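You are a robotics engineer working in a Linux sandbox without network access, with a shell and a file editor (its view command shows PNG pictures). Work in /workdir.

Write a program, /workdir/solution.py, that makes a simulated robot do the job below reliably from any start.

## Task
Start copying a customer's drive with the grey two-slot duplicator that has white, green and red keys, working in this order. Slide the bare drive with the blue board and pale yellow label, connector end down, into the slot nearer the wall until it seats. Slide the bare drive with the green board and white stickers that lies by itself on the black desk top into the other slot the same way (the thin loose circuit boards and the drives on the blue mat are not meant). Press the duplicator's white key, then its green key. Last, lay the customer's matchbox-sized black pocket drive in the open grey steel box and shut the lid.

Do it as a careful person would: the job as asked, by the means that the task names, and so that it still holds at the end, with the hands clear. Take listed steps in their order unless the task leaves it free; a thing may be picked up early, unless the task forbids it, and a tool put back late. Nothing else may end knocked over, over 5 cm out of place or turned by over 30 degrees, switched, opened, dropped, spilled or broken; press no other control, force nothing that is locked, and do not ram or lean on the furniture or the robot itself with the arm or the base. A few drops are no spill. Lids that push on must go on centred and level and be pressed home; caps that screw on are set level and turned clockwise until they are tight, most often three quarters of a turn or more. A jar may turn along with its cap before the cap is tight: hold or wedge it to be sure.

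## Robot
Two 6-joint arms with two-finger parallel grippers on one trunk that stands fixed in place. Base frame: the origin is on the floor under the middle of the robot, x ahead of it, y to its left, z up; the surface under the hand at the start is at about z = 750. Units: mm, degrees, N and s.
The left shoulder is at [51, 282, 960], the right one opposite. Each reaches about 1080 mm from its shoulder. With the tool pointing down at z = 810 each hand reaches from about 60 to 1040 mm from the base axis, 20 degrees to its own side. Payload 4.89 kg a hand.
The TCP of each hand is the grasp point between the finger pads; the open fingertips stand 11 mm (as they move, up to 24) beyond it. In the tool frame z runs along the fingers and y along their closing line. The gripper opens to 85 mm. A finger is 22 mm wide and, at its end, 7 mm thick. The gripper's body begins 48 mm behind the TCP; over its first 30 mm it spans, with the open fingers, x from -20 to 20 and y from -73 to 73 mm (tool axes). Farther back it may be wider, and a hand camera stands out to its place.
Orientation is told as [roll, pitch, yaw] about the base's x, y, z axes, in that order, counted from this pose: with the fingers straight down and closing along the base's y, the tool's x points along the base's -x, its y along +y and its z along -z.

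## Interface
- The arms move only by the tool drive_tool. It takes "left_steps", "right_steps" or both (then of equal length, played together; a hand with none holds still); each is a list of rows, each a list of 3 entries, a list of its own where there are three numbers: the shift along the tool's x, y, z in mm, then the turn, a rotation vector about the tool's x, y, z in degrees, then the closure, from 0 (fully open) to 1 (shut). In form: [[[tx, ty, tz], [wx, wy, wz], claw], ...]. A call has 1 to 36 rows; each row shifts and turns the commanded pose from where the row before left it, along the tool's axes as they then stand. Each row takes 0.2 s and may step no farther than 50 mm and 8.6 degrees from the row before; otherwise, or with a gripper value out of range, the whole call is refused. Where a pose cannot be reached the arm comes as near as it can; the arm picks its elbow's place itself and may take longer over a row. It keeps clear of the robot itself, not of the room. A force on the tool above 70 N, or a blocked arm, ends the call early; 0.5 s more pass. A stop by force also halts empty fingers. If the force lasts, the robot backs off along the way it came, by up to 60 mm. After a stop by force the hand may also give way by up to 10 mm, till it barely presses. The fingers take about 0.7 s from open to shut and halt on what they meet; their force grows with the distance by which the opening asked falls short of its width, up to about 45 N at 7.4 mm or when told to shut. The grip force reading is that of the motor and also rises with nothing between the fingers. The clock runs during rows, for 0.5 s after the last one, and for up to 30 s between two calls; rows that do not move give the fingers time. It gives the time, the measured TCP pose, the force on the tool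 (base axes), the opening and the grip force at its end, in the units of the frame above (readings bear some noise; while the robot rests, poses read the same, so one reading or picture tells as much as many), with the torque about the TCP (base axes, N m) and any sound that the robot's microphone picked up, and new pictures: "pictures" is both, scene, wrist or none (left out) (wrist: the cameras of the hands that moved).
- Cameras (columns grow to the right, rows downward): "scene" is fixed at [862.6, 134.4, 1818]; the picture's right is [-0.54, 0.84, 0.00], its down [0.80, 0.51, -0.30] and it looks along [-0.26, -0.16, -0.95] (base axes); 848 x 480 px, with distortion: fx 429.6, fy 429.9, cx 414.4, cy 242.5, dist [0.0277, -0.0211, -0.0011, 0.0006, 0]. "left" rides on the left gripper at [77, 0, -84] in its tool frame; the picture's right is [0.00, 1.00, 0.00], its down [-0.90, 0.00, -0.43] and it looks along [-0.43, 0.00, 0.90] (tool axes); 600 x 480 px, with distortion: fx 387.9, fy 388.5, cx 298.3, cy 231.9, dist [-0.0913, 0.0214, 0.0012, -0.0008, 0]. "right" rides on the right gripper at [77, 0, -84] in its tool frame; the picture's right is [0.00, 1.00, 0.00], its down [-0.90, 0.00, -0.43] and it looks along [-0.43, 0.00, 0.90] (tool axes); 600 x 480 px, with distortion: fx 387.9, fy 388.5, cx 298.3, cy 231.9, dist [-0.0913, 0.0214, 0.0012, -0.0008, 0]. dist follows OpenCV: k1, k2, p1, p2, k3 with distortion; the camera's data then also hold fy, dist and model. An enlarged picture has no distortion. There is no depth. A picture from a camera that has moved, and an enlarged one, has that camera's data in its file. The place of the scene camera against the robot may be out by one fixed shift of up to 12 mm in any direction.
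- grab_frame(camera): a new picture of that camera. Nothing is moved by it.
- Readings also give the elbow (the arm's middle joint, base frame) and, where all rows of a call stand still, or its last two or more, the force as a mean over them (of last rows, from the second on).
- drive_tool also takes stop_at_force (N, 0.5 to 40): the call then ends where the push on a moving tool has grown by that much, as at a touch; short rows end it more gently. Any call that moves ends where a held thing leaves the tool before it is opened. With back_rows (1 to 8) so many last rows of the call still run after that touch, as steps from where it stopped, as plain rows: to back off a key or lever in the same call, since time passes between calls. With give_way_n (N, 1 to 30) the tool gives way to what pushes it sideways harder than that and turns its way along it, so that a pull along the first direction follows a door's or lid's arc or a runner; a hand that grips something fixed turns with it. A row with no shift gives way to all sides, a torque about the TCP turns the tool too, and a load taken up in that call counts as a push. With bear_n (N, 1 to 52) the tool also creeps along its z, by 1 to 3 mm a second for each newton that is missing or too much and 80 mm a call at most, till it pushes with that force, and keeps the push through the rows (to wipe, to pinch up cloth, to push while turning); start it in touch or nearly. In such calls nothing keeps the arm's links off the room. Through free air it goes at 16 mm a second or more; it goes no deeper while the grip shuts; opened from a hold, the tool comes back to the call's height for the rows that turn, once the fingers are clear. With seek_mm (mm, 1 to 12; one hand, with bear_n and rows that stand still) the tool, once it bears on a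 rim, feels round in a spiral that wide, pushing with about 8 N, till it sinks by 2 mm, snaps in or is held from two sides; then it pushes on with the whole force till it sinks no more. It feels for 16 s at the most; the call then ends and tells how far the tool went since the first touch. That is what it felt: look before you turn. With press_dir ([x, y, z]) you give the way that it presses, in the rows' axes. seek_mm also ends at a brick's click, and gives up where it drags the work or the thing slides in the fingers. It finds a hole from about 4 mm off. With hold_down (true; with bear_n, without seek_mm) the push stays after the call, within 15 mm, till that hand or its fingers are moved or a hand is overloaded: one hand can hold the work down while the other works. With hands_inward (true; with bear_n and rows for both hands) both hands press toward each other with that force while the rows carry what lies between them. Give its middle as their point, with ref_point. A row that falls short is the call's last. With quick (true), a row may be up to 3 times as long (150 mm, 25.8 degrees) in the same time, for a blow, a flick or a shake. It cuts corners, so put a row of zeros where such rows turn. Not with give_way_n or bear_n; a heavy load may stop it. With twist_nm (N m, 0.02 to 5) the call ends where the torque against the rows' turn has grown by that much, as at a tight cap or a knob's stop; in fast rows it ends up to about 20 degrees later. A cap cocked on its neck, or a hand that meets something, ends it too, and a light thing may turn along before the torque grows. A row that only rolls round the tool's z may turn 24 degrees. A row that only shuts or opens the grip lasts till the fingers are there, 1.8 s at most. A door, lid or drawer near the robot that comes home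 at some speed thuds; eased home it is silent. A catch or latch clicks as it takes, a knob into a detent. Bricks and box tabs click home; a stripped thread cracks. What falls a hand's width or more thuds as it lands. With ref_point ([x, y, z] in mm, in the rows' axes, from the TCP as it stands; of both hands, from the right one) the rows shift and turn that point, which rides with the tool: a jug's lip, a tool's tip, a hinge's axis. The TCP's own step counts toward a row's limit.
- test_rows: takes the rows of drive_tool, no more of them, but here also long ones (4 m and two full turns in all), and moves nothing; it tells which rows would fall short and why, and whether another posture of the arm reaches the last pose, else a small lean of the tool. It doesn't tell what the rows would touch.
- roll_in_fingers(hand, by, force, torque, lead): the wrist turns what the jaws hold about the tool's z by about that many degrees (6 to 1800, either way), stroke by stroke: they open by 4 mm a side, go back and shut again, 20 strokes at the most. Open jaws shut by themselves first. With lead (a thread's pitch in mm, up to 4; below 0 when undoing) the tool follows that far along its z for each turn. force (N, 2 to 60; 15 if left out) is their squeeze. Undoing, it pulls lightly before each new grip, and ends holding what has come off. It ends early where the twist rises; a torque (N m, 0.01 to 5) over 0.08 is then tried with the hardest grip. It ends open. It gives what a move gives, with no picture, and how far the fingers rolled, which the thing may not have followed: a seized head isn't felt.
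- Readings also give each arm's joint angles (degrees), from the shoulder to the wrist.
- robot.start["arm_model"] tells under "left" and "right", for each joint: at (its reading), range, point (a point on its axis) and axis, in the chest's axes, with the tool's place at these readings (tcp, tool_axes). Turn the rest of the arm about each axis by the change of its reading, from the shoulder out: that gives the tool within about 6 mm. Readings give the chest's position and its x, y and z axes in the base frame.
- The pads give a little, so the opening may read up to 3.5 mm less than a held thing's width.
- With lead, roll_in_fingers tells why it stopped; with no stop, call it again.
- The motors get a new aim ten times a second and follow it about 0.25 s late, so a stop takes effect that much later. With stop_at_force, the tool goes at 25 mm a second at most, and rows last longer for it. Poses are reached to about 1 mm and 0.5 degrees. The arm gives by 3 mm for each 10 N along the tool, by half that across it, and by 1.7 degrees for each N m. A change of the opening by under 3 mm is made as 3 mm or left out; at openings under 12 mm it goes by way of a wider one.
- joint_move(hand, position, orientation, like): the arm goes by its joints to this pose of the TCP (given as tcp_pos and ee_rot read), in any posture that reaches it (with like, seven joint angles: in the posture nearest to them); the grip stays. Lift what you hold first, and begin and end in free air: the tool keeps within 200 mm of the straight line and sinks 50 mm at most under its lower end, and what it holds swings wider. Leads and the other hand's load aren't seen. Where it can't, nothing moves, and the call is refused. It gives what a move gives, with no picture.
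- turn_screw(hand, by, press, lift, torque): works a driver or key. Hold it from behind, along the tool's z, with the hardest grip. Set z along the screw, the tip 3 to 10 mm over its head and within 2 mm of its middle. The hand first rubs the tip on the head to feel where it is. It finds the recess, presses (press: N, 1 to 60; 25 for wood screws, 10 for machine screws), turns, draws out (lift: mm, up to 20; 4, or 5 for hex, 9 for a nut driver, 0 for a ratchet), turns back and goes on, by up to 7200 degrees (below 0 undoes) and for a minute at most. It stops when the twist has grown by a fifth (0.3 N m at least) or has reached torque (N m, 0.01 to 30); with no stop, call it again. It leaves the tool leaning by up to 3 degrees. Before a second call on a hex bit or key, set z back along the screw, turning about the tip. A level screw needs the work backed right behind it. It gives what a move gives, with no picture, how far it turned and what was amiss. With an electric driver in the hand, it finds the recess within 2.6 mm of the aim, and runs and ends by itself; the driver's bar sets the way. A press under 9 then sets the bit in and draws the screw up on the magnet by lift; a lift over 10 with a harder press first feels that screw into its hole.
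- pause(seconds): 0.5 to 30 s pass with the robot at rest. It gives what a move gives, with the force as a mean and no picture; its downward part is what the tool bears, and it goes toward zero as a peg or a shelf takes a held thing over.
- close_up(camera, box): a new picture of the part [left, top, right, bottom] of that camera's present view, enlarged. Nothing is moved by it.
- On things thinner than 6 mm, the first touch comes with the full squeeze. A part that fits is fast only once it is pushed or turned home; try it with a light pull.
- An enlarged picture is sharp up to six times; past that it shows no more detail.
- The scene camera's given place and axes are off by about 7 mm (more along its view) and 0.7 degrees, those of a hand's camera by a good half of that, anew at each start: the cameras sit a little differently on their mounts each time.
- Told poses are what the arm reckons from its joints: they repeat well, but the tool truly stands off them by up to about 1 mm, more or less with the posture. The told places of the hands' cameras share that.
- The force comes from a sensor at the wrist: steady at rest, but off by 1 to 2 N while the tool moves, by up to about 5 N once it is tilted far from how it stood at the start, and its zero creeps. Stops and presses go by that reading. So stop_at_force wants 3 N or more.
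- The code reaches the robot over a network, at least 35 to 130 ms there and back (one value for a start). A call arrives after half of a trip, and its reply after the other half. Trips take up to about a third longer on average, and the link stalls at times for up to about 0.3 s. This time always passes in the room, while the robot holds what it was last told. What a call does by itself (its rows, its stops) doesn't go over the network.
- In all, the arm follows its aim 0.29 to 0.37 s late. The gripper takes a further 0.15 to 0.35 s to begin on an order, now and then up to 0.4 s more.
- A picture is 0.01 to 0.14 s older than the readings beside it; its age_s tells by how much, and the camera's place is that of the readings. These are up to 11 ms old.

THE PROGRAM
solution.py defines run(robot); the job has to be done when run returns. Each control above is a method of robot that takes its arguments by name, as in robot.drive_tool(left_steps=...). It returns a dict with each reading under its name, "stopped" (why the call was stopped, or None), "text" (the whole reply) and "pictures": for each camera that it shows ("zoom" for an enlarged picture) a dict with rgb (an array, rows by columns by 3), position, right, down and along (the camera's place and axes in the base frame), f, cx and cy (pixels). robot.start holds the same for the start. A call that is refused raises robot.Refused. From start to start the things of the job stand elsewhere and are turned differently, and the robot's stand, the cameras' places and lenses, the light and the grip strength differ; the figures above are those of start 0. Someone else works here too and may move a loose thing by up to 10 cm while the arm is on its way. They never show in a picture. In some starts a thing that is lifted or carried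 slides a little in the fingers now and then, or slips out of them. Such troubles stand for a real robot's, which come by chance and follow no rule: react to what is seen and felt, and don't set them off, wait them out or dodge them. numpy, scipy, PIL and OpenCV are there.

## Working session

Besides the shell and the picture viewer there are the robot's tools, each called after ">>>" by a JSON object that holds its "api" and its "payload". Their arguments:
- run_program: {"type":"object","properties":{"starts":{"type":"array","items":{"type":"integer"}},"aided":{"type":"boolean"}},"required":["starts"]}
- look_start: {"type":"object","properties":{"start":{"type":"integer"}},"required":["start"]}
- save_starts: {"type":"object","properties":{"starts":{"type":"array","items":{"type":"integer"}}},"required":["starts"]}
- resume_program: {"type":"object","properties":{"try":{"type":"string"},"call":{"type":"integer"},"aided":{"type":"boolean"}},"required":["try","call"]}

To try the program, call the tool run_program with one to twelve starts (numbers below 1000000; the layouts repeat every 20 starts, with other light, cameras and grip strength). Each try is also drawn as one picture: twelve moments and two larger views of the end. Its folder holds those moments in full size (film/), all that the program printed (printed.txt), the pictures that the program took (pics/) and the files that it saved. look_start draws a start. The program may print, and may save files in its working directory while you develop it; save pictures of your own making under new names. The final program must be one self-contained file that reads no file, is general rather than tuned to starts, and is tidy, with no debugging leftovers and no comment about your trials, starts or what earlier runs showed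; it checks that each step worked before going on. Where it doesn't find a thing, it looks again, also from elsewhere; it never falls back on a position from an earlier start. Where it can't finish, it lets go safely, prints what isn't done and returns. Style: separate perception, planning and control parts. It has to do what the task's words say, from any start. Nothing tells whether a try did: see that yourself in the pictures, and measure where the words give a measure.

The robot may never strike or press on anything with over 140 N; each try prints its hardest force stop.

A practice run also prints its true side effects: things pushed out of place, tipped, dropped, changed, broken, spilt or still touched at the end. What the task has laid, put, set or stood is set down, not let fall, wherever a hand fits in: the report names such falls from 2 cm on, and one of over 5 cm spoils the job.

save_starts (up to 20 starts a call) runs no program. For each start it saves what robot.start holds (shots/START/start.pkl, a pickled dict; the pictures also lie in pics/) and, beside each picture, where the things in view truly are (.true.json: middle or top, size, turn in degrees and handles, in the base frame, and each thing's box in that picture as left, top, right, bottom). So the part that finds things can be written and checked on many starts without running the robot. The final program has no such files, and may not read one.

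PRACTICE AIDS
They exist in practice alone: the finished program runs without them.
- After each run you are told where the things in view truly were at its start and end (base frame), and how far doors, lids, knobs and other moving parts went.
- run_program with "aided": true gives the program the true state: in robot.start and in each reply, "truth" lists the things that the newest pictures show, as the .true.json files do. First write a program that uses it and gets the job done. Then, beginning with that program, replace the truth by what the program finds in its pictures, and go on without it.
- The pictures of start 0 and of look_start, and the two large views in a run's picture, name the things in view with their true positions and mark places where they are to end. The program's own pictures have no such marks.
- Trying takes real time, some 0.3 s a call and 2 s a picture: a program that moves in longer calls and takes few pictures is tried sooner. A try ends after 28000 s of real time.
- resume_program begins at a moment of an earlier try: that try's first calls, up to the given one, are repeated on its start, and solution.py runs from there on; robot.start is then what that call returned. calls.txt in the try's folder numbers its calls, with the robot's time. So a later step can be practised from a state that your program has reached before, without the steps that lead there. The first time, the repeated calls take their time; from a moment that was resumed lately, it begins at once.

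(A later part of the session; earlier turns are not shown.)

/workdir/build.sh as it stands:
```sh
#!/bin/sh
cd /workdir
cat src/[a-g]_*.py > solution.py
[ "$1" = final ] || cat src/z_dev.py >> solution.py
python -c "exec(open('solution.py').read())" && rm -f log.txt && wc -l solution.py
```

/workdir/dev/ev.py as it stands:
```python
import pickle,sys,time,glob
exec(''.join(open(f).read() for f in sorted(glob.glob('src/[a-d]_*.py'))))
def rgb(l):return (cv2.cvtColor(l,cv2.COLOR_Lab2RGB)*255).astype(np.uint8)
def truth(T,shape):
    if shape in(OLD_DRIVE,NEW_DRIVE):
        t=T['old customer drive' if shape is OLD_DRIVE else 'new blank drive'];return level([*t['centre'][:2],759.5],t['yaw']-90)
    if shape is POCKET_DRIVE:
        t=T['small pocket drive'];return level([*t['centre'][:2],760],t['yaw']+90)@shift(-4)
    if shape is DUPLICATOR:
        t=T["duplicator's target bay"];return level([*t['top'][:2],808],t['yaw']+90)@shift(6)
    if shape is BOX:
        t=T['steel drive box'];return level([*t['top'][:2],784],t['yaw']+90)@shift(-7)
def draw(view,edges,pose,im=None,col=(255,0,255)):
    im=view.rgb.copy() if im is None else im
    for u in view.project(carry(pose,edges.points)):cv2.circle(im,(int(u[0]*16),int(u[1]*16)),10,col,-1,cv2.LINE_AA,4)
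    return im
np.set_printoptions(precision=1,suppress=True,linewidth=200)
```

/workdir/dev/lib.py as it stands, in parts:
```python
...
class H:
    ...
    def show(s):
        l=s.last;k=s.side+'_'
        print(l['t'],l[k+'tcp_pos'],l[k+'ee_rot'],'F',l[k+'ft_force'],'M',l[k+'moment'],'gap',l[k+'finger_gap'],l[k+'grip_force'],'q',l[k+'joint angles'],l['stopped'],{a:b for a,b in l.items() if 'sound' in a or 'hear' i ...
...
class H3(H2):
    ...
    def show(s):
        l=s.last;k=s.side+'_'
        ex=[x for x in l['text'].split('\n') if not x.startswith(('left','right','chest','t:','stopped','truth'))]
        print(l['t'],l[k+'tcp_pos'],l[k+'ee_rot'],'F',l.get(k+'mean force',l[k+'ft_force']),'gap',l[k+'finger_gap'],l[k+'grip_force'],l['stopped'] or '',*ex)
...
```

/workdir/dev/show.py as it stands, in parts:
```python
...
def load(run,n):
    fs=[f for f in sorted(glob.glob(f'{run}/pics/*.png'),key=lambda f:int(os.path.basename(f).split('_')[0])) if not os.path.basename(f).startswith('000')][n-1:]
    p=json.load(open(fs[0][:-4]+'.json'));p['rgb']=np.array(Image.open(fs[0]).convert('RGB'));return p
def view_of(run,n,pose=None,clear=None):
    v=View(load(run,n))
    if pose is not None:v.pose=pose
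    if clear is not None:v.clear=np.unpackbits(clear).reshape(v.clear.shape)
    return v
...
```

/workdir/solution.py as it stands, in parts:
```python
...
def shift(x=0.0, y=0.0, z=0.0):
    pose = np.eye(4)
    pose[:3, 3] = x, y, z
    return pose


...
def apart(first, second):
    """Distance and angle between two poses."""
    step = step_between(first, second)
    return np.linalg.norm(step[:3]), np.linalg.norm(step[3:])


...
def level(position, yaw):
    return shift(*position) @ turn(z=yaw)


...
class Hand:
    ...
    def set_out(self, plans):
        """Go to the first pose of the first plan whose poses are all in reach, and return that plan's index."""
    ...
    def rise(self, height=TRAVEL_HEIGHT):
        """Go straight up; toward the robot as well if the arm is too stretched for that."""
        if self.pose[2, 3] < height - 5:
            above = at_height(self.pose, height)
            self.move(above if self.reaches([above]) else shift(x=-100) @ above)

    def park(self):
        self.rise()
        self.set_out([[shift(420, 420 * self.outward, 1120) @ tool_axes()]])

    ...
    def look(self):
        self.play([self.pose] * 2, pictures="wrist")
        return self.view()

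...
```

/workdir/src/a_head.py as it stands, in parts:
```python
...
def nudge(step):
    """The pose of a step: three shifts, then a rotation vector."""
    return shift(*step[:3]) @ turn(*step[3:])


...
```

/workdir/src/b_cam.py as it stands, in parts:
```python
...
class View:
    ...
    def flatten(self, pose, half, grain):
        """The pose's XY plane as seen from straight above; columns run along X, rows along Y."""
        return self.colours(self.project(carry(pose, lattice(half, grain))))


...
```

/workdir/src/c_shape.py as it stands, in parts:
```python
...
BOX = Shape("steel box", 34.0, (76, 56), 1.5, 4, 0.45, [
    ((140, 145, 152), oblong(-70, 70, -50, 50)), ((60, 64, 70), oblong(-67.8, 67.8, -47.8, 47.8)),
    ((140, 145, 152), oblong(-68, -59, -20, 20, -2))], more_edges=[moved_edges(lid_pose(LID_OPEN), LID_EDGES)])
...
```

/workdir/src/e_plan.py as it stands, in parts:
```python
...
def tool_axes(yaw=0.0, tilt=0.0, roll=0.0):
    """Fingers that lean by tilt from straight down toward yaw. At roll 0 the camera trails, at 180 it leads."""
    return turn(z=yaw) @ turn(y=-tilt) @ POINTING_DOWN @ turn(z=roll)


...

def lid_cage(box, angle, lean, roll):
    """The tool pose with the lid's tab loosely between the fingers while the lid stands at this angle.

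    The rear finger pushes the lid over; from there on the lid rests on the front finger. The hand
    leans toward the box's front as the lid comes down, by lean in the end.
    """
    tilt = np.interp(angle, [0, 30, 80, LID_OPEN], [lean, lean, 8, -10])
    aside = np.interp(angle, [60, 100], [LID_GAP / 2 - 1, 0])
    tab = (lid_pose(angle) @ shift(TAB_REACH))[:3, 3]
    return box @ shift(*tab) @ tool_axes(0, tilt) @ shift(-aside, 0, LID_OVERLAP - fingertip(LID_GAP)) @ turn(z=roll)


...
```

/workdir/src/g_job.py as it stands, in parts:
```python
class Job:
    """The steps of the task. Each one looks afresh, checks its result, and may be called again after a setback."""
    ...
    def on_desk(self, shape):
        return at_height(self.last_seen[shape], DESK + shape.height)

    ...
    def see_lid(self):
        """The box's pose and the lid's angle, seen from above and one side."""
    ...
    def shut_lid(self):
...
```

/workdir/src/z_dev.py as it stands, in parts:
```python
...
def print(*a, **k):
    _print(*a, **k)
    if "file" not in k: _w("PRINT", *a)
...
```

```bash
cd /workdir && cat src/f_hand.py src/z_dev.py; cat dev/res1.py dev/show.py
```

```text
# ======================================================================================
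# Control
# ======================================================================================

class Setback(Exception):
    """Something did not go as planned; the step can be tried anew."""


class Hand:
    """One arm with its gripper and camera."""
    ROWS_PER_CALL = 36

    def __init__(self, robot, side):
        self.robot, self.side = robot, side
        self.outward = 1 if side == "left" else -1
        self.reading = robot.start
        self.closure = 1 - min(self.gap, FULL_GAP) / FULL_GAP
        self.mount = np.zeros(6)
        self.load_width = self.taken_at = None
        self.heard = ""

    @property
    def pose(self):
        pose = shift(*self.reading[f"{self.side}_tcp_pos"])
        pose[:3, :3] = Rotation.from_euler("xyz", self.reading[f"{self.side}_ee_rot"], degrees=True).as_matrix()
        return pose @ POINTING_DOWN

    @property
    def gap(self):
        return self.reading[f"{self.side}_finger_gap"]

    @property
    def force(self):
        return np.array(self.reading.get(f"{self.side}_mean force", self.reading[f"{self.side}_ft_force"]))

    def rows(self, poses):
        steps = [step_between(start, end) for start, end in zip(poses, poses[1:])]
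        return [[step[:3].tolist(), step[3:].tolist(), float(self.closure)] for step in steps]

    def play(self, poses, **options):
        """Run through the poses. Tells whether a force stopped the hand; raises if its load is lost."""
        rows, self.heard = self.rows(poses), ""
        for first in range(0, len(rows), self.ROWS_PER_CALL):
            steps = {f"{self.side}_steps": rows[first:first + self.ROWS_PER_CALL]}
            self.reading = self.robot.drive_tool(**steps, **options)
            self.heard += " ".join(text for text in self.reading["text"].splitlines() if text.startswith("heard"))
            stopped = self.reading["stopped"] or ""
            if self.load_width and ("left the tool" in stopped or abs(self.gap - self.load_width) > 5):
                self.load_width = None
                raise Setback("the load slipped out of the fingers")
            if stopped:
                return True
        return False

    def move(self, *goals, stride=40.0, long_way=False):
        """Go through free air; more slowly with a load."""
        stride, angle = (min(stride, 25.0), 6.0) if self.load_width else (stride, 8.0)
        if self.play(course(self.pose, goals, stride, angle, long_way)):
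            raise Setback(f"the {self.side} arm was stopped: {self.reading['stopped']}")
        if apart(self.pose, goals[-1])[0] > 15:
            raise Setback(f"the {self.side} arm fell short of its goal")

    def feel(self, *goals, force, stride=5.0):
        """Go until the push on the tool has grown by force, and tell whether it did."""
        return self.play(course(self.pose, goals, stride, 2.0), stop_at_force=force)

    def reaches(self, goals, long_way=False):
        poses = course(self.pose, goals, 400.0, 60.0, long_way)
        try:
            return "every row is in reach" in self.robot.test_rows(**{f"{self.side}_steps": self.rows(poses)})
        except self.robot.Refused:
            return False

    def set_out(self, plans):
        """Go to the first pose of the first plan whose poses are all in reach, and return that plan's index."""
        for index, goals in enumerate(plans):
            for long_way in (False, True):
                if self.reaches(goals, long_way):
                    self.move(goals[0], long_way=long_way)
                    return index
        raise Setback(f"the {self.side} arm does not reach its goal")

    def rise(self, height=TRAVEL_HEIGHT):
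        """Go straight up; toward the robot as well if the arm is too stretched for that."""
        if self.pose[2, 3] < height - 5:
            above = at_height(self.pose, height)
            self.move(above if self.reaches([above]) else shift(x=-100) @ above)

    def park(self):
        self.rise()
        self.set_out([[shift(420, 420 * self.outward, 1120) @ tool_axes()]])

    def open_to(self, gap):
        self.load_width, self.closure = None, 1 - gap / FULL_GAP
        self.play([self.pose] * 4)

    def grip(self, width):
        self.closure = 1.0
        self.play([self.pose] * 6)
        if abs(self.gap - width) > 4:
            raise Setback(f"the fingers closed to {self.gap:.0f} mm, not to {width:.0f}")
        self.load_width = self.gap

    def look(self):
        self.play([self.pose] * 2, pictures="wrist")
        return self.view()

    def view(self):
        """The picture just taken, with the fingers left out."""
        view = View(self.reading["pictures"][self.side], self.mount)
        for body in finger_bodies(self.gap):
            view.hide(carry(self.pose, body))
        return view

    def calibrate(self):
        """Look at the desk from several sides to learn how the camera really sits on the hand."""
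        views = []
        for back in (0, 70):
            for x, y, yaw, tilt, roll in CALIBRATION_LOOKS:
                post = overlook((x - back, y * self.outward, DESK), tool_axes(yaw * self.outward, tilt, roll))
                if self.reaches([post]) or self.reaches([post], long_way=True):
                    self.set_out([[post]])
                    views.append(self.look())
            mount = calibrate_mount(views)
            if mount is not None:
                self.mount = mount
                return
        raise Setback(f"the {self.side} camera could not be calibrated")

    def survey(self, place):
        """A view of a place on the desk from travel height, from well this side of the desk's far edge."""
        self.rise()
        tilt = np.interp(place[0], [350, 600, 800, 1050], [-15, 0, 0, 18])
        self.set_out([[overlook((*place, DESK), tool_axes(0, tilt + more))] for more in (0, 12, -12, 24)])
        return self.look()

    def touch_down(self, goal, early=5.0):
        """Sink until the tool touches about at the goal, and tell how much higher that was."""
        if self.feel(raised(goal, early + 3), force=6):
            raise Setback("something is in the way of the hand")
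        if not self.feel(raised(goal, -10), force=4, stride=1.0):
            raise Setback("the hand did not touch where it should")
        return self.pose[2, 3] - goal[2, 3]

    def pick(self, grasp_at, open_gap, width):
        """Feel for the desk beside a thing, and grip it just above. grasp_at gives the tool's pose for a gap."""
        above = self.touch_down(grasp_at(open_gap))
        if above > 4:
            raise Setback("the fingers did not get down beside the thing")
        self.move(raised(grasp_at(width), above + 3))
        self.move(raised(grasp_at(width), above + 0.7))
        self.taken_at = self.pose
        self.grip(width)

    def let_go(self):
        """Open just wide enough and draw back along the fingers."""
        self.open_to(min(self.gap + 14, FULL_GAP))
        self.move(self.pose @ shift(z=-45), stride=10.0)

    def put_back(self):
        """Set the load down where it was taken."""
        self.rise()
        self.set_out([[at_height(self.taken_at, TRAVEL_HEIGHT), self.taken_at]])
        self.move(raised(self.taken_at, 50))
        self.feel(raised(self.taken_at, -5), force=4, stride=2.0)
        self.let_go()


# ---- development logging (not part of the final program)
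import pickle, traceback, sys, os
np.set_printoptions(precision=1, suppress=True, linewidth=220)
_LOG = open("log.txt", "w")
_S = dict(n=0, p=0, truth={}, pics=[])
def _w(*a): print(*a, file=_LOG, flush=True)
class _Robot:
    def __init__(s, r):
        s.r = r; s.start = r.start; s.Refused = r.Refused; s.note(r.start)
        if "scene" not in s.start["pictures"]: s.start = dict(s.start, pictures=s.grab_frame(camera="scene")["pictures"])
    def note(s, r):
        for t in r.get("truth") or []: _S["truth"][t["name"] + ("" if "centre" in t else "_top")] = t
    def __getattr__(s, name):
        def call(**kw):
            _S["n"] += 1
            r = getattr(s.r, name)(**kw); s.note(r)
            if r.get("pictures"): _S["p"] += 1
            if name == "drive_tool":
                k = "left" if "left_steps" in kw else "right"
                ex = [x for x in r["text"].split("\n") if not x.startswith(("left_", "right_", "chest", "t:", "stopped", "truth")) and "joints allow" not in x and "picture" not in x]
                fr = sys._getframe(); names = []
                while fr:
                    if fr.f_code.co_name not in ("call", "play", "run", "_run", "<lambda>", "wrap", "<module>", "_run_code"): names.append(fr.f_code.co_name)
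                    fr = fr.f_back
                if names[0] != "look" or r["stopped"]: _w(f"#{_S['n']} t{r['t']:.0f} {k[0]} {'<'.join(names[:3])} n{len(kw[k+'_steps'])}", np.array(r[k + "_tcp_pos"]), np.array(r[k + "_ee_rot"]), "F", np.array(r.get(k + "_mean force", r[k + "_ft_force"])),
                   "gap", r[k + "_finger_gap"], "j6", r[k + "_joint angles"][-1], ("STOP " + r["stopped"][:70]) if r["stopped"] else "", *[x[:90] for x in ex])
            elif name == "test_rows" and "every row is in reach" not in r: _w(f"#{_S['n']} test", r["text"][28:110])
            return r
        return call
def _truth(shape):
    T = _S["truth"]
    try:
        if shape in (OLD_DRIVE, NEW_DRIVE):
            t = T["old customer drive" if shape is OLD_DRIVE else "new blank drive"]
            return level([*t["centre"][:2], 759.5], t["yaw"] - 90) if t["tilt"] < 3 and t["centre"][2] < 757 else (t["centre"], t["yaw"], t["tilt"])
        if shape is POCKET_DRIVE:
            t = T["small pocket drive"]; return level([*t["centre"][:2], t["centre"][2] + 5], t["yaw"] + 90) @ shift(-4)
        if shape is DUPLICATOR:
            t = T["duplicator's target bay_top"]; return level([*t["top"][:2], 808], t["yaw"] + 90) @ shift(6)
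        if shape is BOX:
            t = T["steel drive box_top"]; return level([*t["top"][:2], 784], t["yaw"] + 90) @ shift(-7)
    except KeyError: return None
_confirm = confirm
def confirm(view, shape, guess, freedom=ON_DESK, expected=False):
    pose, score = _confirm(view, shape, guess, freedom, expected)
    if pose is not None or sys._getframe(1).f_code.co_name != "<listcomp>" and sys._getframe(1).f_code.co_name != "locate":
        f = fit(view, shape.edges, fit(view, shape.edges, guess, freedom, 5.).pose, freedom, 2.); T = _truth(shape)
        _w("   ", f"p{_S['p']}", shape.name, "OK" if pose is not None else "NO", f"like {likeness(view, shape, f.pose):.2f} sup {f.support:.2f} shown {f.shown:.2f}", "moved", step_between(guess, f.pose),
           *(("err", step_between(T, f.pose)) if isinstance(T, np.ndarray) else ("mid", carry(f.pose, (0, 0, -4.75)), "down", f.pose[:3, 0] * 57.3, "true", T)))
        _S["pics"].append((_S["p"], shape.name, guess, f.pose, np.packbits(view.clear), view.pose))
    return pose, score
def _logged(name):
    f = globals()[name]
    def wrap(*a, **k):
        r = f(*a, **k); _w("    ", name, "->", r); return r
    globals()[name] = wrap
for _n in ("calibrate_mount", "lid_angle", "display_letters"): _logged(_n)
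_print = print
def print(*a, **k):
    _print(*a, **k)
    if "file" not in k: _w("PRINT", *a)
_run = run
def run(robot):
    try: _run(_Robot(robot))
    except Exception: _w(traceback.format_exc()); _print(traceback.format_exc()[-600:])
    pickle.dump(_S["pics"], open("fits.pkl", "wb"))

def _run(robot):
    job=Job(robot);job.right.mount=np.array([-.7,-2.8,2.2,.1,-.2,.2])
    job.last_seen[BOX]=level([420,-100,784],-94)
    job.stow_pocket_drive();job.shut_lid();job.right.park()
# show.py run n1 n2 ... : pictures of these calls with the fitted edges
exec(open('dev/ev.py').read())
import json,os
from PIL import Image
def load(run,n):
    fs=[f for f in sorted(glob.glob(f'{run}/pics/*.png'),key=lambda f:int(os.path.basename(f).split('_')[0])) if not os.path.basename(f).startswith('000')][n-1:]
    p=json.load(open(fs[0][:-4]+'.json'));p['rgb']=np.array(Image.open(fs[0]).convert('RGB'));return p
def view_of(run,n,pose=None,clear=None):
    v=View(load(run,n))
    if pose is not None:v.pose=pose
    if clear is not None:v.clear=np.unpackbits(clear).reshape(v.clear.shape)
    return v
SH={s.name:s for s in(OLD_DRIVE,NEW_DRIVE,POCKET_DRIVE,DUPLICATOR,BOX)}
if __name__=='__main__':
    run=glob.glob('runs/'+sys.argv[1]+'*')[0];F=pickle.load(open(run+'/fits.pkl','rb'));ims=[]
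    for n in map(int,sys.argv[2:]):
        im=load(run,n)['rgb'].copy()
        for m,name,g,p,c,vp in F:
            if m==n:
                v=view_of(run,n,vp,c);im=draw(v,SH[name].edges,p,im)
                im[(v.clear-cv2.erode(v.clear,np.ones((3,3))))>0]=255,255,0
        cv2.putText(im,str(n),(5,20),0,.7,(255,255,0),2);ims.append(cv2.resize(im,(600,480)) if im.shape[1]!=600 else im)
    c=min(3,len(ims));ims+=[ims[0]*0]*(-len(ims)%c)
    cv2.imwrite('pics/a.png',np.vstack([np.hstack(ims[i:i+c]) for i in range(0,len(ims),c)])[...,::-1])
```

```bash
cd /workdir && cat src/g_job.py
```

```text
class Job:
    """The steps of the task. Each one looks afresh, checks its result, and may be called again after a setback."""
    SCENE_TILES = ((950, 0), (700, 0), (420, -40))
    SWEEP = ((800, -60), (800, 140), (1000, 50), (600, -120), (600, 120), (400, -120), (400, 100))

    def __init__(self, robot):
        self.robot = robot
        self.left, self.right = Hand(robot, "left"), Hand(robot, "right")
        self.last_seen = {}
        self.in_slot = {}
        self.display_before = {}

    # Finding things

    def overview(self, shapes):
        """Note where the scene camera sees these things."""
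        whole = View(self.robot.start["pictures"]["scene"])
        missing = list(shapes)
        for tile in self.SCENE_TILES:
            if missing:
                middle = np.array([*tile, DESK])
                pixel, radius = whole.project(middle), 250 * whole.scale(middle)
                box = np.clip([pixel - radius, pixel + radius], 0, whole.rgb.shape[1::-1]).astype(int)
                view = View(self.robot.close_up(camera="scene", box=box.ravel().tolist())["pictures"]["zoom"])
                for shape in list(missing):
                    pose = locate(view, shape, tile, 270, FROM_AFAR)
                    if pose is not None:
                        self.last_seen[shape] = pose
                        missing.remove(shape)

    def leads(self, hand, shape):
        """Places to look for a thing, the likeliest first."""
        if shape in self.last_seen:
            yield self.last_seen.pop(shape)[:2, 3]
        hand.park()
        self.overview([shape])
        if shape in self.last_seen:
            yield self.last_seen.pop(shape)[:2, 3]
        yield from self.SWEEP

    def find(self, hand, shape):
        for place in self.leads(hand, shape):
            pose = locate(hand.survey(place), shape, place, 190)
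            if pose is not None:
                self.last_seen[shape] = pose
                return pose
        raise Setback(f"the {shape.name} was not found")

    def find_again(self, view, shape, freedom=ON_DESK):
        """The exact pose of a thing that should still be where it was last seen."""
        pose, _ = confirm(view, shape, self.last_seen[shape], freedom, expected=True)
        if pose is None:
            raise Setback(f"the {shape.name} is no longer where it was")
        self.last_seen[shape] = level(pose[:3, 3], yaw_of(pose))
        return self.last_seen[shape]

    def close_in(self, hand, shape, tool_at, heights):
        """Come down over a thing in stages and look at each, in case it has been moved meanwhile."""
        for height in heights:
            hand.move(raised(tool_at(self.on_desk(shape)), height))
            self.find_again(hand.look(), shape)
        return self.on_desk(shape)

    def on_desk(self, shape):
        return at_height(self.last_seen[shape], DESK + shape.height)

    def see_duplicator(self, view):
        """The duplicator's pose, from a view in which the drives in its slots hide parts of it."""
        for slot in self.in_slot.values():
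            above = block((-52, 15), (-37, 37), (-11, 1))
            view.hide(carry(drive_in_slot(self.last_seen[DUPLICATOR], slot, -SLOT_DEPTH), above))
        return self.find_again(view, DUPLICATOR, (20, 20, 4, 0.3, 0.3, 10))

    def inspect_duplicator(self):
        """Look at the duplicator's top and front from close by; gives its pose and the view."""
        hand = self.left
        for searched in (False, True):
            if searched or DUPLICATOR not in self.last_seen:
                self.find(hand, DUPLICATOR)
            duplicator = self.last_seen[DUPLICATOR]
            post = viewpoint(carry(duplicator, (-15, 0, 5)), tool_axes(yaw_of(duplicator), 28), 220)
            hand.rise(post[2, 3])
            hand.set_out([[at_height(post, max(post[2, 3], hand.pose[2, 3])), post]])
            hand.move(post)
            hand.look()
            try:
                return self.see_duplicator(hand.view()), hand.view()
            except Setback:
                if searched:
                    raise

    # The steps

    def prepare(self):
        self.right.park()
        self.left.park()
        self.overview([DUPLICATOR, OLD_DRIVE, NEW_DRIVE, POCKET_DRIVE, BOX])
        self.left.calibrate()

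    def load_drive(self, shape, slot):
        if shape not in self.in_slot:
            self.inspect_duplicator()
            self.slide_in(shape, slot, self.take_drive(shape))
        if self.drive_standoff(shape) > 2:
            self.press_home(shape)
            if self.drive_standoff(shape) > 2:
                raise Setback(f"the {shape.name} is not seated")

    def take_drive(self, shape):
        """Pick a drive up, and give its pose in the tool's frame."""
        hand, drive = self.left, self.find(self.left, shape)
        tilts = (DRIVE_TILT, DRIVE_TILT + 7, DRIVE_TILT - 10)
        grasps = [drive_grasp(drive, tilt, DRIVE_OPEN_GAP) for tilt in tilts]
        tilt = tilts[hand.set_out([[at_height(grasp, TRAVEL_HEIGHT), grasp] for grasp in grasps])]
        hand.open_to(DRIVE_OPEN_GAP)
        drive = self.close_in(hand, shape, lambda pose: drive_grasp(pose, tilt, DRIVE_OPEN_GAP), (110, 35))
        hand.pick(lambda gap: drive_grasp(drive, tilt, gap), DRIVE_OPEN_GAP, DRIVE_WIDTH)
        held = np.linalg.inv(hand.pose) @ drive
        hand.move(raised(hand.pose, 20), stride=8.0)
        hand.move(raised(hand.pose, 60))
        return held

    def see_held(self, view, shape, held):
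        """The held drive's pose in the tool's frame. The drive is then left out of the view."""
        drive = locate_drive_near(view, shape, slipped_poses(self.left.pose @ held))
        if drive is None:
            raise Setback(f"the {shape.name} does not sit in the fingers as it should")
        view.hide(carry(drive, DRIVE_CORNERS))
        return np.linalg.inv(self.left.pose) @ drive

    def slide_in(self, shape, slot, held):
        """Stand the held drive upright, line it up with the slot by sight, and push it home."""
        hand = self.left

        def tool(place, height, aside=0.0):
            return drive_in_slot(self.last_seen[DUPLICATOR] @ shift(y=aside), place, height) @ np.linalg.inv(held)

        def sight():
            nonlocal held
            view = hand.look()
            held = self.see_held(view, shape, held)
            self.see_duplicator(view)

        hand.set_out([[tool(-160, 10), tool(-90, 70), tool(slot, 20), tool(slot, -SLOT_DEPTH)]])
        hand.move(tool(-90, 70))
        sight()
        hand.move(tool(NEAR_SLOT, 22))
        sight()
        for ahead, aside in ((0, 0), (0, 0), (1.5, 0), (-1.5, 0), (0, 1.5), (0, -1.5), (3, 0), (-3, 0)):
            hand.move(tool(slot, 10), stride=10.0)
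            sight()
            for height in (6, 4):
                hand.move(tool(slot + ahead, height, aside))
            if not hand.feel(tool(slot + ahead, -10, aside), force=4, stride=1.0):
                break
            hand.move(raised(hand.pose, 8), stride=4.0)
        else:
            raise Setback(f"the {shape.name} does not enter its slot")
        self.in_slot[shape] = slot
        if not hand.feel(raised(hand.pose, 15 - SLOT_DEPTH), force=10, stride=2.0):
            hand.feel(raised(hand.pose, -25), force=12, stride=1.0)
        hand.let_go()

    def drive_standoff(self, shape):
        """How far a drive stands above its seat."""
        duplicator, view = self.inspect_duplicator()
        slot = self.in_slot[shape]
        view.hide(carry(duplicator, block((-52, slot - 6), (-75, 75), (-58, 1))))
        guesses = [drive_in_slot(duplicator, slot, height) for height in np.arange(-SLOT_DEPTH, 0, 3.0)]
        drive = locate_drive_near(view, shape, guesses)
        if drive is None:
            del self.in_slot[shape]
            raise Setback(f"the {shape.name} is not in its slot")
        return drive[2, 3] - guesses[0][2, 3]

    def press_home(self, shape):
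        hand = self.left
        top = self.last_seen[DUPLICATOR] @ shift(self.in_slot[shape], 0, 2 * DRIVE_HALF_LENGTH - SLOT_DEPTH)
        push = corner_on(top, 50, 0)
        hand.open_to(0)
        hand.move(at_height(hand.pose, push[2, 3] + 50), raised(push, 50))
        hand.feel(raised(push, -15), force=20, stride=2.0)
        hand.move(raised(push, 50))

    def press_key(self, key):
        """Press a key once, and see that the display answers."""
        hand = self.left
        duplicator, view = self.inspect_duplicator()
        before = self.display_before.setdefault(key, display_letters(view, duplicator))
        if display_letters(view, duplicator) != before:
            return
        hand.open_to(0)
        touch = key_touch(self.on_desk(DUPLICATOR), key)
        hand.move(raised(touch, 35))
        if apart(self.see_duplicator(hand.look()), duplicator)[0] > 6:
            raise Setback("the duplicator has moved")
        hand.move(raised(touch, 8), stride=10.0)
        hand.feel(raised(touch, -10), force=6, stride=1.0)
        hand.move(raised(touch, 25), stride=10.0)
        duplicator, view = self.inspect_duplicator()
        if display_letters(view, duplicator) == before:
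            raise Setback("the duplicator did not answer its key")

    def change_hands(self):
        self.left.park()
        self.right.calibrate()

    def stow_pocket_drive(self):
        hand = self.right
        if not hand.load_width:
            self.find(hand, BOX)
            self.take_pocket_drive()
        else:
            self.find(hand, BOX)
        hand.rise()
        rolls = (0, 30, -30, 60, -60)

        def tool_at(box, roll):
            return pocket_grasp(box @ shift(z=2 + POCKET_DRIVE.height - BOX.height), roll, POCKET_WIDTH)

        drops = [tool_at(self.on_desk(BOX), roll) for roll in rolls]
        roll = rolls[hand.set_out([[at_height(drop, TRAVEL_HEIGHT), drop] for drop in drops])]
        box = self.close_in(hand, BOX, lambda pose: tool_at(pose, roll), (220, 130, 65))
        hand.touch_down(tool_at(box, roll), early=12.0)
        hand.let_go()
        hand.move(raised(tool_at(box, roll), 150))
        view = hand.look()
        self.find_again(view, BOX)
        print(locate(view, POCKET_DRIVE, box[:2, 3], 50) is not None)

    def take_pocket_drive(self):
        hand, pocket = self.right, self.find(self.right, POCKET_DRIVE)
        rolls = (0, 180) if abs(yaw_of(pocket)) < 90 else (180, 0)
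        grasps = [pocket_grasp(pocket, roll, POCKET_OPEN_GAP) for roll in rolls]
        roll = rolls[hand.set_out([[raised(grasp, 160), grasp] for grasp in grasps])]
        hand.open_to(POCKET_OPEN_GAP)
        pocket = self.close_in(hand, POCKET_DRIVE, lambda pose: pocket_grasp(pose, roll, POCKET_OPEN_GAP), (110, 40))
        hand.pick(lambda gap: pocket_grasp(pocket, roll, gap), POCKET_OPEN_GAP, POCKET_WIDTH)
        hand.move(raised(hand.pose, 20), stride=8.0)

    def see_lid(self):
        """The box's pose and the lid's angle, seen from above and one side."""
        hand, box = self.right, self.last_seen[BOX]
        hand.rise()
        target = carry(box, (40, 0, 50))
        hand.set_out([[overlook(target, tool_axes(yaw_of(box) + side, 5))] for side in (50, -50, 90, -90, 0)])
        view = hand.look()
        return view

    def shut_lid(self):
        hand = self.right
        view = self.see_lid()
        box = self.find_again(view, BOX)
        box = self.on_desk(BOX)
        angle = lid_angle(view, box)
        if angle is None:
            raise Setback("the lid cannot be made out")
        ways = list(itertools.product((35, 28), (90, -90)))
        strokes = [lid_stroke(box, angle, *way) for way in ways]
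        way = ways[hand.set_out([[at_height(stroke[0], TRAVEL_HEIGHT), *stroke] for stroke in strokes])]
        hand.open_to(LID_GAP)
        box = self.close_in(hand, BOX, lambda pose: lid_cage(pose, angle, *way), (30,))
        _, *arc, free, clear = lid_stroke(box, angle, *way)
        hand.move(arc[0] @ shift(z=-25))
        if hand.feel(arc[0], force=4, stride=2.0) or hand.feel(*arc[1:], force=10):
            hand.move(hand.pose @ shift(z=-50), stride=10.0)
            raise Setback("the fingers met something at the lid")
        hand.move(free, stride=2.0)
        hand.move(clear, stride=10.0)
        print(lid_angle(self.see_lid(), box))

    def recover(self):
        """After a setback: put back a drive that is still held, and get the hands up."""
        if self.left.load_width:
            self.left.put_back()
        for hand in (self.left, self.right):
            hand.rise()


def run(robot):
    job = Job(robot)
    steps = [("look over the desk", job.prepare),
             ("seat the blue drive in the far slot", lambda: job.load_drive(OLD_DRIVE, FAR_SLOT)),
             ("seat the green drive in the near slot", lambda: job.load_drive(NEW_DRIVE, NEAR_SLOT)),
             ("press the white key", lambda: job.press_key(WHITE_KEY)),
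             ("press the green key", lambda: job.press_key(GREEN_KEY)),
             ("look over the box", job.change_hands),
             ("lay the pocket drive in the box", job.stow_pocket_drive),
             ("shut the lid", job.shut_lid)]
    for name, step in steps:
        for _ in range(3):
            try:
                step()
                break
            except Setback as setback:
                print(f"Setback while trying to {name}: {setback}")
                job.recover()
        else:
            print("not done", name)
            return
    job.right.park()
```

```bash
cd /workdir && ls runs runs/014_start20 runs/014_start20/pics && tail -30 runs/014_start20/log.txt | cut -c1-220; tail -8 runs/014_start20/calls.txt | cut -c1-200; python dev/show.py 014 9 10 11 12 13 14
```

```text
runs:
002_start0
003_start0
004_start1
005_start1
006_start1
007_start1
008_start20
009_start40
009_start41
009_start42
009_start43
009_start44
009_start45
009_start46
009_start47
009_start48
009_start49
010_start0
011_start20
012_start20
013_start20
014_start20

runs/014_start20:
calls.txt
film
film.png
fits.pkl
log.txt
pics
printed.txt
solution.py

runs/014_start20/pics:
220_scene.json
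220_scene.png
223_right.json
223_right.png
226_zoom.json
226_zoom.png
227_zoom.json
227_zoom.png
229_zoom.json
229_zoom.png
232_right.json
232_right.png
238_right.json
238_right.png
240_right.json
240_right.png
253_right.json
253_right.png
255_right.json
255_right.png
257_right.json
257_right.png
264_right.json
264_right.png
269_right.json
269_right.png
#29 t345 r move<set_out<stow_pocket_drive n18 [ 421.3 -101.6  998.2] [  0.3  -0.2 -93.9] F [0.5 0.  0.3] gap 29.6 j6 119.3 
#30 t346 r move<close_in<stow_pocket_drive n1 [ 421.1 -100.7  996.2] [ -0.3   0.2 -93.8] F [0.5 0.  0.1] gap 29.6 j6 119.0 
    p9 steel box OK like 0.65 sup 0.87 shown 0.87 moved [ 0.9 -0.8 -4.2 -0.1 -0.   0.1] err [ 2.5 -0.  -4.2 -0.1 -0.   0.3]
#32 t349 r move<close_in<stow_pocket_drive n4 [ 420.7 -102.8  906.8] [  0.2   0.  -93.5] F [ 0.1 -0.2  0.8] gap 29.6 j6 118.7 
    p10 steel box OK like 0.45 sup 0.79 shown 0.67 moved [ 0.4  0.2  0.2 -0.   0.   0. ] err [ 2.9  0.2 -4.  -0.   0.   0.3]
#34 t351 r move<close_in<stow_pocket_drive n3 [ 420.7 -102.5  841.2] [  0.3   0.3 -93.9] F [0.5 0.1 0.8] gap 29.6 j6 119.0 
    p11 steel box OK like 0.47 sup 0.78 shown 0.60 moved [ 0.1  0.2  0.1 -0.   0.1 -0.1] err [ 3.   0.4 -3.9 -0.   0.1  0.3]
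#36 t355 r feel<touch_down<stow_pocket_drive n11 [ 420.1 -103.3  791.5] [ -0.2   0.1 -93.9] F [0.3 0.2 0.5] gap 29.6 j6 118.8 
#37 t359 r feel<touch_down<stow_pocket_drive n26 [ 420.5 -103.3  777.6] [ -0.2   0.1 -93.9] F [ 0.5 -0.1  1.6] gap 29.6 j6 118.8 STOP stopped in row 17 (right hand): the force on the tool changed by as mu
#38 t361 r open_to<let_go<stow_pocket_drive n3 [ 420.5 -103.3  777.6] [ -0.2   0.1 -93.9] F [ 0.5 -0.2  0.9] gap 43.6 j6 118.8 
#39 t363 r move<let_go<stow_pocket_drive n5 [ 420.4 -103.5  822.3] [ -0.2   0.1 -93.9] F [ 0.3 -0.4  0.3] gap 43.6 j6 118.8 
#40 t364 r move<stow_pocket_drive<_run_module_as_main n3 [ 420.3 -102.3  927. ] [  0.2  -0.2 -93.4] F [0.1 0.2 0.1] gap 43.6 j6 118.7 
    p12 steel box OK like 0.58 sup 0.86 shown 0.78 moved [-0.6 -0.3 -0.  -0.  -0.1  0. ] err [ 2.4  0.2 -3.9 -0.  -0.1  0.3]
    p12 pocket drive OK like 0.52 sup 0.65 shown 1.00 moved [ 0.1  0.4 -0.3 -0.   0.  -0.8] err [ 2.1  0.8 -2.3 -0.   0.  -0.2]
PRINT True
#43 t367 r move<rise<see_lid n2 [ 420.  -102.3 1000.1] [  0.2  -0.2 -93.4] F [0.3 0.2 0.5] gap 43.6 j6 118.7 
#45 t369 r move<set_out<see_lid n7 [374.2 -99.6 999.3] [  0.   -5.  -43.8] F [ 0.5 -0.3  0.6] gap 43.6 j6 74.7 
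    p13 steel box OK like 0.49 sup 0.82 shown 0.96 moved [-0.2  0.5  0.1  0.   0.1  0.2] err [ 2.2  0.6 -3.8  0.   0.1  0.5]
     lid_angle -> None
Traceback (most recent call last):
  File "solution.py", line 1129, in run
    try: _run(_Robot(robot))
         ~~~~^^^^^^^^^^^^^^^
  File "solution.py", line 1136, in _run
    job.stow_pocket_drive();job.shut_lid();job.right.park()
                            ~~~~~~~~~~~~^^
  File "solution.py", line 1019, in shut_lid
    raise Setback("the lid cannot be made out")
<run_path>.Setback: the lid cannot be made out

227 362.8 s drive_tool
228 364.1 s drive_tool
229 365.0 s drive_tool
230 366.0 s test_rows
231 367.1 s drive_tool
232 367.2 s test_rows
233 369.4 s drive_tool
234 370.3 s drive_toolTraceback (most recent call last):
  File "/workdir/dev/show.py", line 17, in <module>
    im=load(run,n)['rgb'].copy()
       ~~~~^^^^^^^
  File "/workdir/dev/show.py", line 7, in load
    p=json.load(open(fs[0][:-4]+'.json'));p['rgb']=np.array(Image.open(fs[0]).convert('RGB'));return p
                     ~~^^^
IndexError: list index out of range
```

```bash
cd /workdir && python dev/show.py 014 9 10 11 12 13 2
```

```text
(no output)
```

View /workdir/pics/a.png

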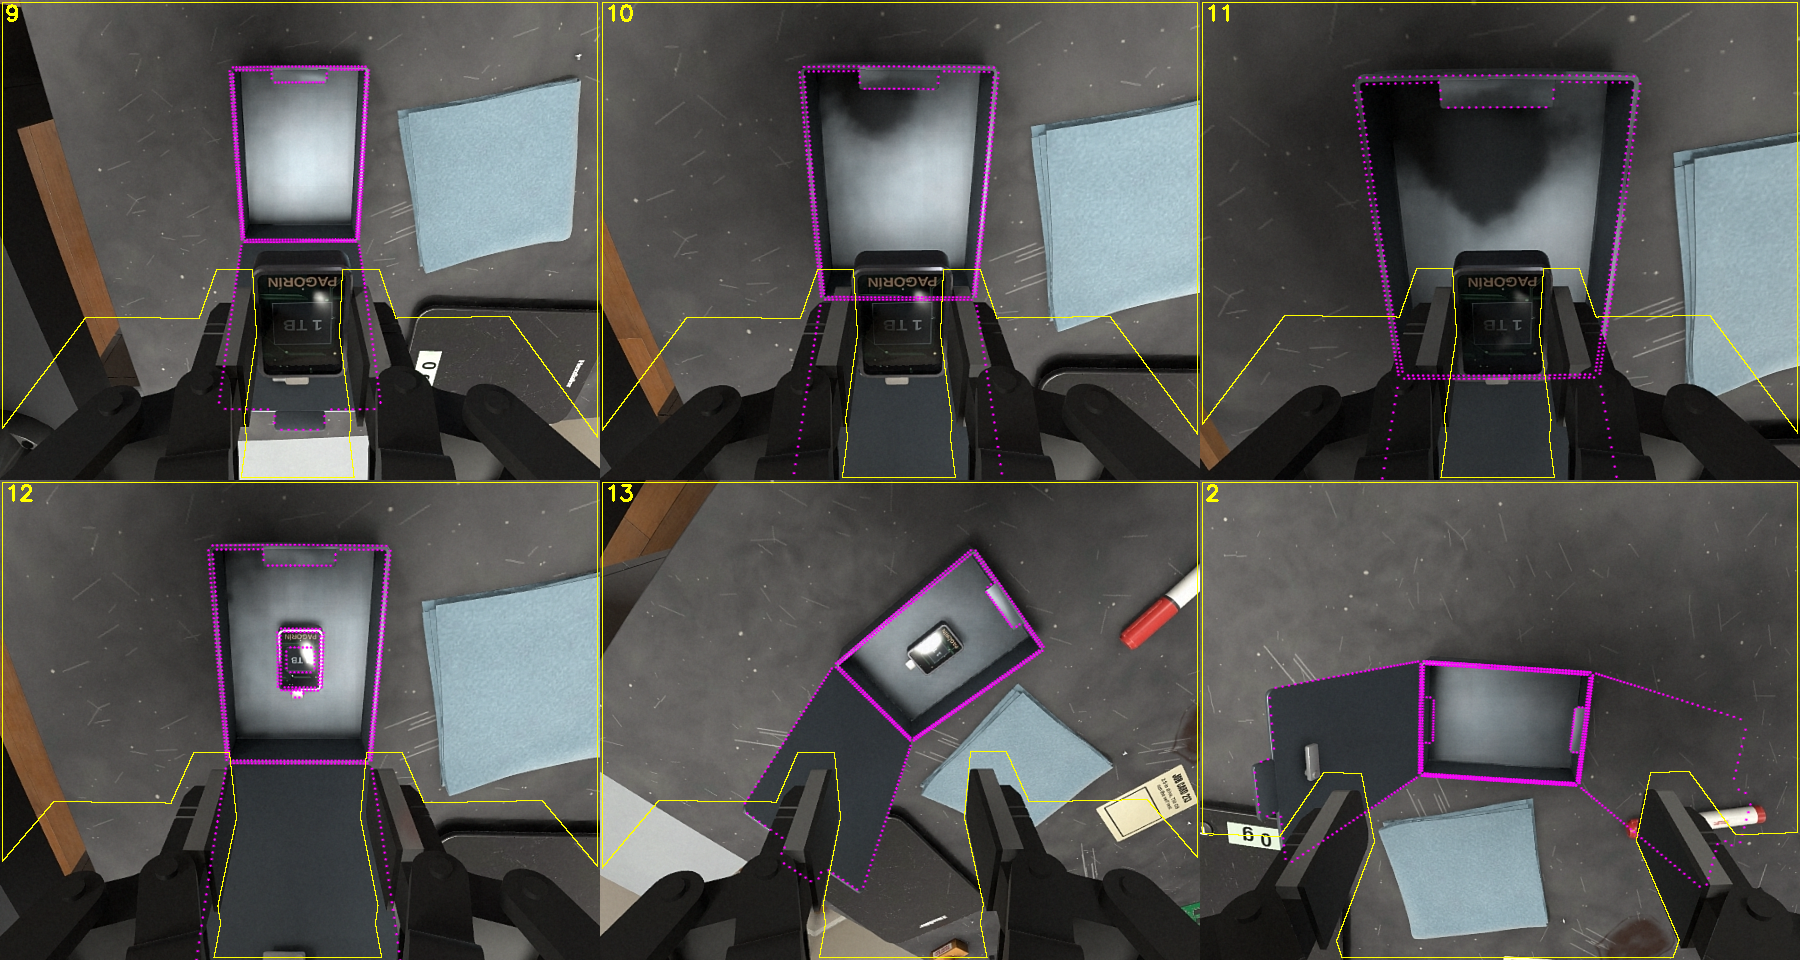

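```bash
cd /workdir && cat dev/ev.py; cat runs/014_start20/printed.txt | head -20; python - <<'E'
import json,glob
for f in sorted(glob.glob('shots/0/pics/*scene*.true.json'))[:1]:
    for t in json.load(open(f)):
        if 'box' in t['name'] or 'lid' in t['name']: print(t)
E
```

```text
import pickle,sys,time,glob
exec(''.join(open(f).read() for f in sorted(glob.glob('src/[a-d]_*.py'))))
def rgb(l):return (cv2.cvtColor(l,cv2.COLOR_Lab2RGB)*255).astype(np.uint8)
def truth(T,shape):
    if shape in(OLD_DRIVE,NEW_DRIVE):
        t=T['old customer drive' if shape is OLD_DRIVE else 'new blank drive'];return level([*t['centre'][:2],759.5],t['yaw']-90)
    if shape is POCKET_DRIVE:
        t=T['small pocket drive'];return level([*t['centre'][:2],760],t['yaw']+90)@shift(-4)
    if shape is DUPLICATOR:
        t=T["duplicator's target bay"];return level([*t['top'][:2],808],t['yaw']+90)@shift(6)
    if shape is BOX:
        t=T['steel drive box'];return level([*t['top'][:2],784],t['yaw']+90)@shift(-7)
def draw(view,edges,pose,im=None,col=(255,0,255)):
    im=view.rgb.copy() if im is None else im
    for u in view.project(carry(pose,edges.points)):cv2.circle(im,(int(u[0]*16),int(u[1]*16)),10,col,-1,cv2.LINE_AA,4)
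    return im
np.set_printoptions(precision=1,suppress=True,linewidth=200)
True
Traceback (most recent call last):
  File "solution.py", line 1129, in run
    try: _run(_Robot(robot))
         ~~~~^^^^^^^^^^^^^^^
  File "solution.py", line 1136, in _run
    job.stow_pocket_drive();job.shut_lid();job.right.park()
                            ~~~~~~~~~~~~^^
  File "solution.py", line 1019, in shut_lid
    raise Setback("the lid cannot be made out")
<run_path>.Setback: the lid cannot be made out
Traceback (most recent call last):
  File "<stdin>", line 4, in <module>
TypeError: string indices must be integers, not 'str'
```

```bash
cd /workdir && python - <<'E'
import json,glob
for f in sorted(glob.glob('shots/0/pics/*scene*.true.json'))[:1]:
    d=json.load(open(f));print(d.keys())
    for k,v in d.items():
        if isinstance(v,list):
            for t in v:
                if 'steel' in str(t) or 'lid' in str(t): print(t)
E
cat > dev/t10.py <<'E'
import sys;sys.argv=['x']
__name__='m';exec(open('dev/show.py').read())
run='runs/014_start20';F=pickle.load(open(run+'/fits.pkl','rb'));ims=[]
for m,name,g,p,c,vp in F:
    if name=='steel box' and m in(9,11,12):
        v=view_of(run,m,vp,c)
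        T=p@np.linalg.inv(nudge({9:[2.5,0,-4.2,-.1,0,.3],11:[3,.4,-3.9,0,.1,.3],12:[2.4,.2,-3.9,0,-.1,.3]}[m]))
        for P in (T,p):
            im=rgb(v.flatten(P,(80,60),.25))
            for x,y,z in BOX.edges.points:
                if abs(z)<3:cv2.circle(im,(int((x+80)*4),int((y+60)*4)),1,(255,0,255),-1)
            ims.append(im)
cv2.imwrite('pics/a.png',np.vstack([np.hstack(ims[0::2]),np.hstack(ims[1::2])])[...,::-1])
E
python dev/t10.py
```

```text
dict_keys(['time_s', 'things'])
{'name': 'duplicator power key', 'centre': [985.0, 94.0, 809.0], 'handles': [[985.0, 94.0, 811.0]], 'moves': 'slides', 'axis': [0.0, 0.0, -1.0], 'now': -0.0, 'shut_open': [0.0, 2.0], 'box': [367, 422, 379, 433]}
{'name': 'duplicator clone key', 'centre': [985.0, 50.0, 809.0], 'handles': [[985.0, 50.0, 811.0]], 'moves': 'slides', 'axis': [0.0, 0.0, -1.0], 'now': -0.0, 'shut_open': [0.0, 2.0], 'box': [350, 410, 361, 420]}
{'name': 'steel drive box', 'top': [420.0, -107.0, 753.0], 'size': [92.0, 118.0], 'yaw': 176.0}
{'name': 'steel box lid', 'centre': [414.0, -195.0, 854.0], 'handles': [[412.0, -221.0, 924.0]], 'moves': 'turns', 'axis': [1.0, -0.07, 0.0], 'pivot': [415.0, -170.0, 785.0], 'now': 110.0, 'shut_open': [0.0, 110.0], 'box': [385, 119, 425, 183]}
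{'name': 'steel drive box', 'centre': [420.0, -100.0, 767.0], 'size': [100.0, 140.0, 34.0], 'yaw': 176.0, 'tilt': 0, 'foot_top_z': [750.0, 784.0], 'box': [404, 157, 468, 218]}
{'name': 'kitchen scale tare button', 'centre': [533.0, -399.0, 769.0], 'handles': [[533.0, -399.0, 771.0]], 'moves': 'slides', 'axis': [0.0, 0.0, -1.0], 'now': -0.0, 'shut_open': [0.0, 2.0], 'box': [316, 161, 322, 168]}
{'name': 'monitor power button', 'centre': [807.0, 411.0, 971.0], 'handles': [[806.0, 411.0, 971.0]], 'moves': 'slides', 'axis': [0.95, -0.33, 0.0], 'now': -0.0, 'shut_open': [0.0, 1.0]}
```

View /workdir/pics/a.png

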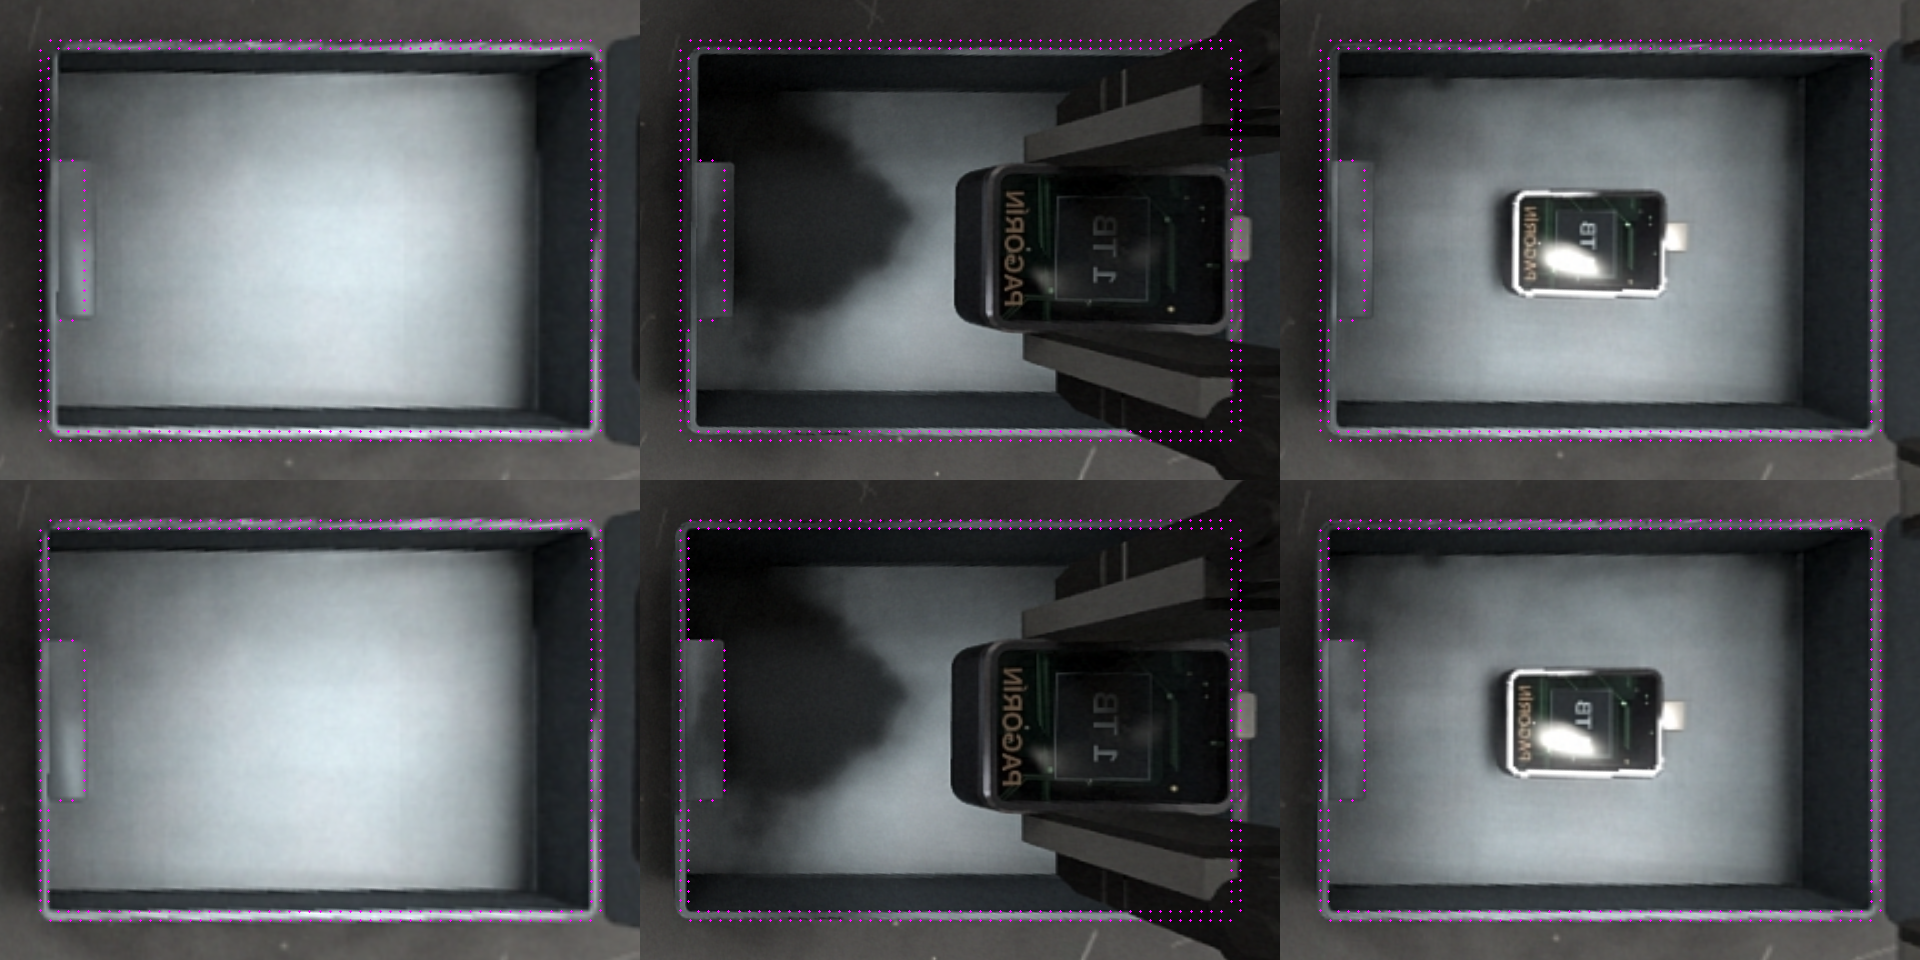

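```bash
cd /workdir && python - <<'E'
import re
s=open('src/g_job.py').read()
old=s[s.index("    def see_lid(self):"):s.index("    def shut_lid(self):")]
new='''    def see_lid(self):
        """A view of the whole box and its lid from above."""
        hand, box = self.right, self.on_desk(BOX)
        hand.rise()
        hand.set_out([[post] for post in sorted(lid_lookouts(box), key=lambda post: apart(post, hand.pose)[1])])
        return hand.look()

'''
s=s.replace(old,new)
open('src/g_job.py','w').write(s)
s=open('src/e_plan.py').read()
s=s.replace('''def lid_cage(''','''def lid_lookouts(box):
    """Tool poses from which the camera sees the box with its lid past the fingers, from either side."""
    return [box @ shift(50, side * 31, 250) @ tool_axes(side * 90) for side in (1, -1)]


def lid_cage(''')
open('src/e_plan.py','w').write(s)
E
cat > dev/res1.py <<'E'

def _run(robot):
    job=Job(robot);job.right.mount=np.array([-.7,-2.8,2.2,.1,-.2,.2])
    job.last_seen[BOX]=level([420,-102,782],-94)
    job.shut_lid();job.right.park()
E
./build.sh && cat dev/res1.py >> solution.py
```

```text
1134 solution.py
```

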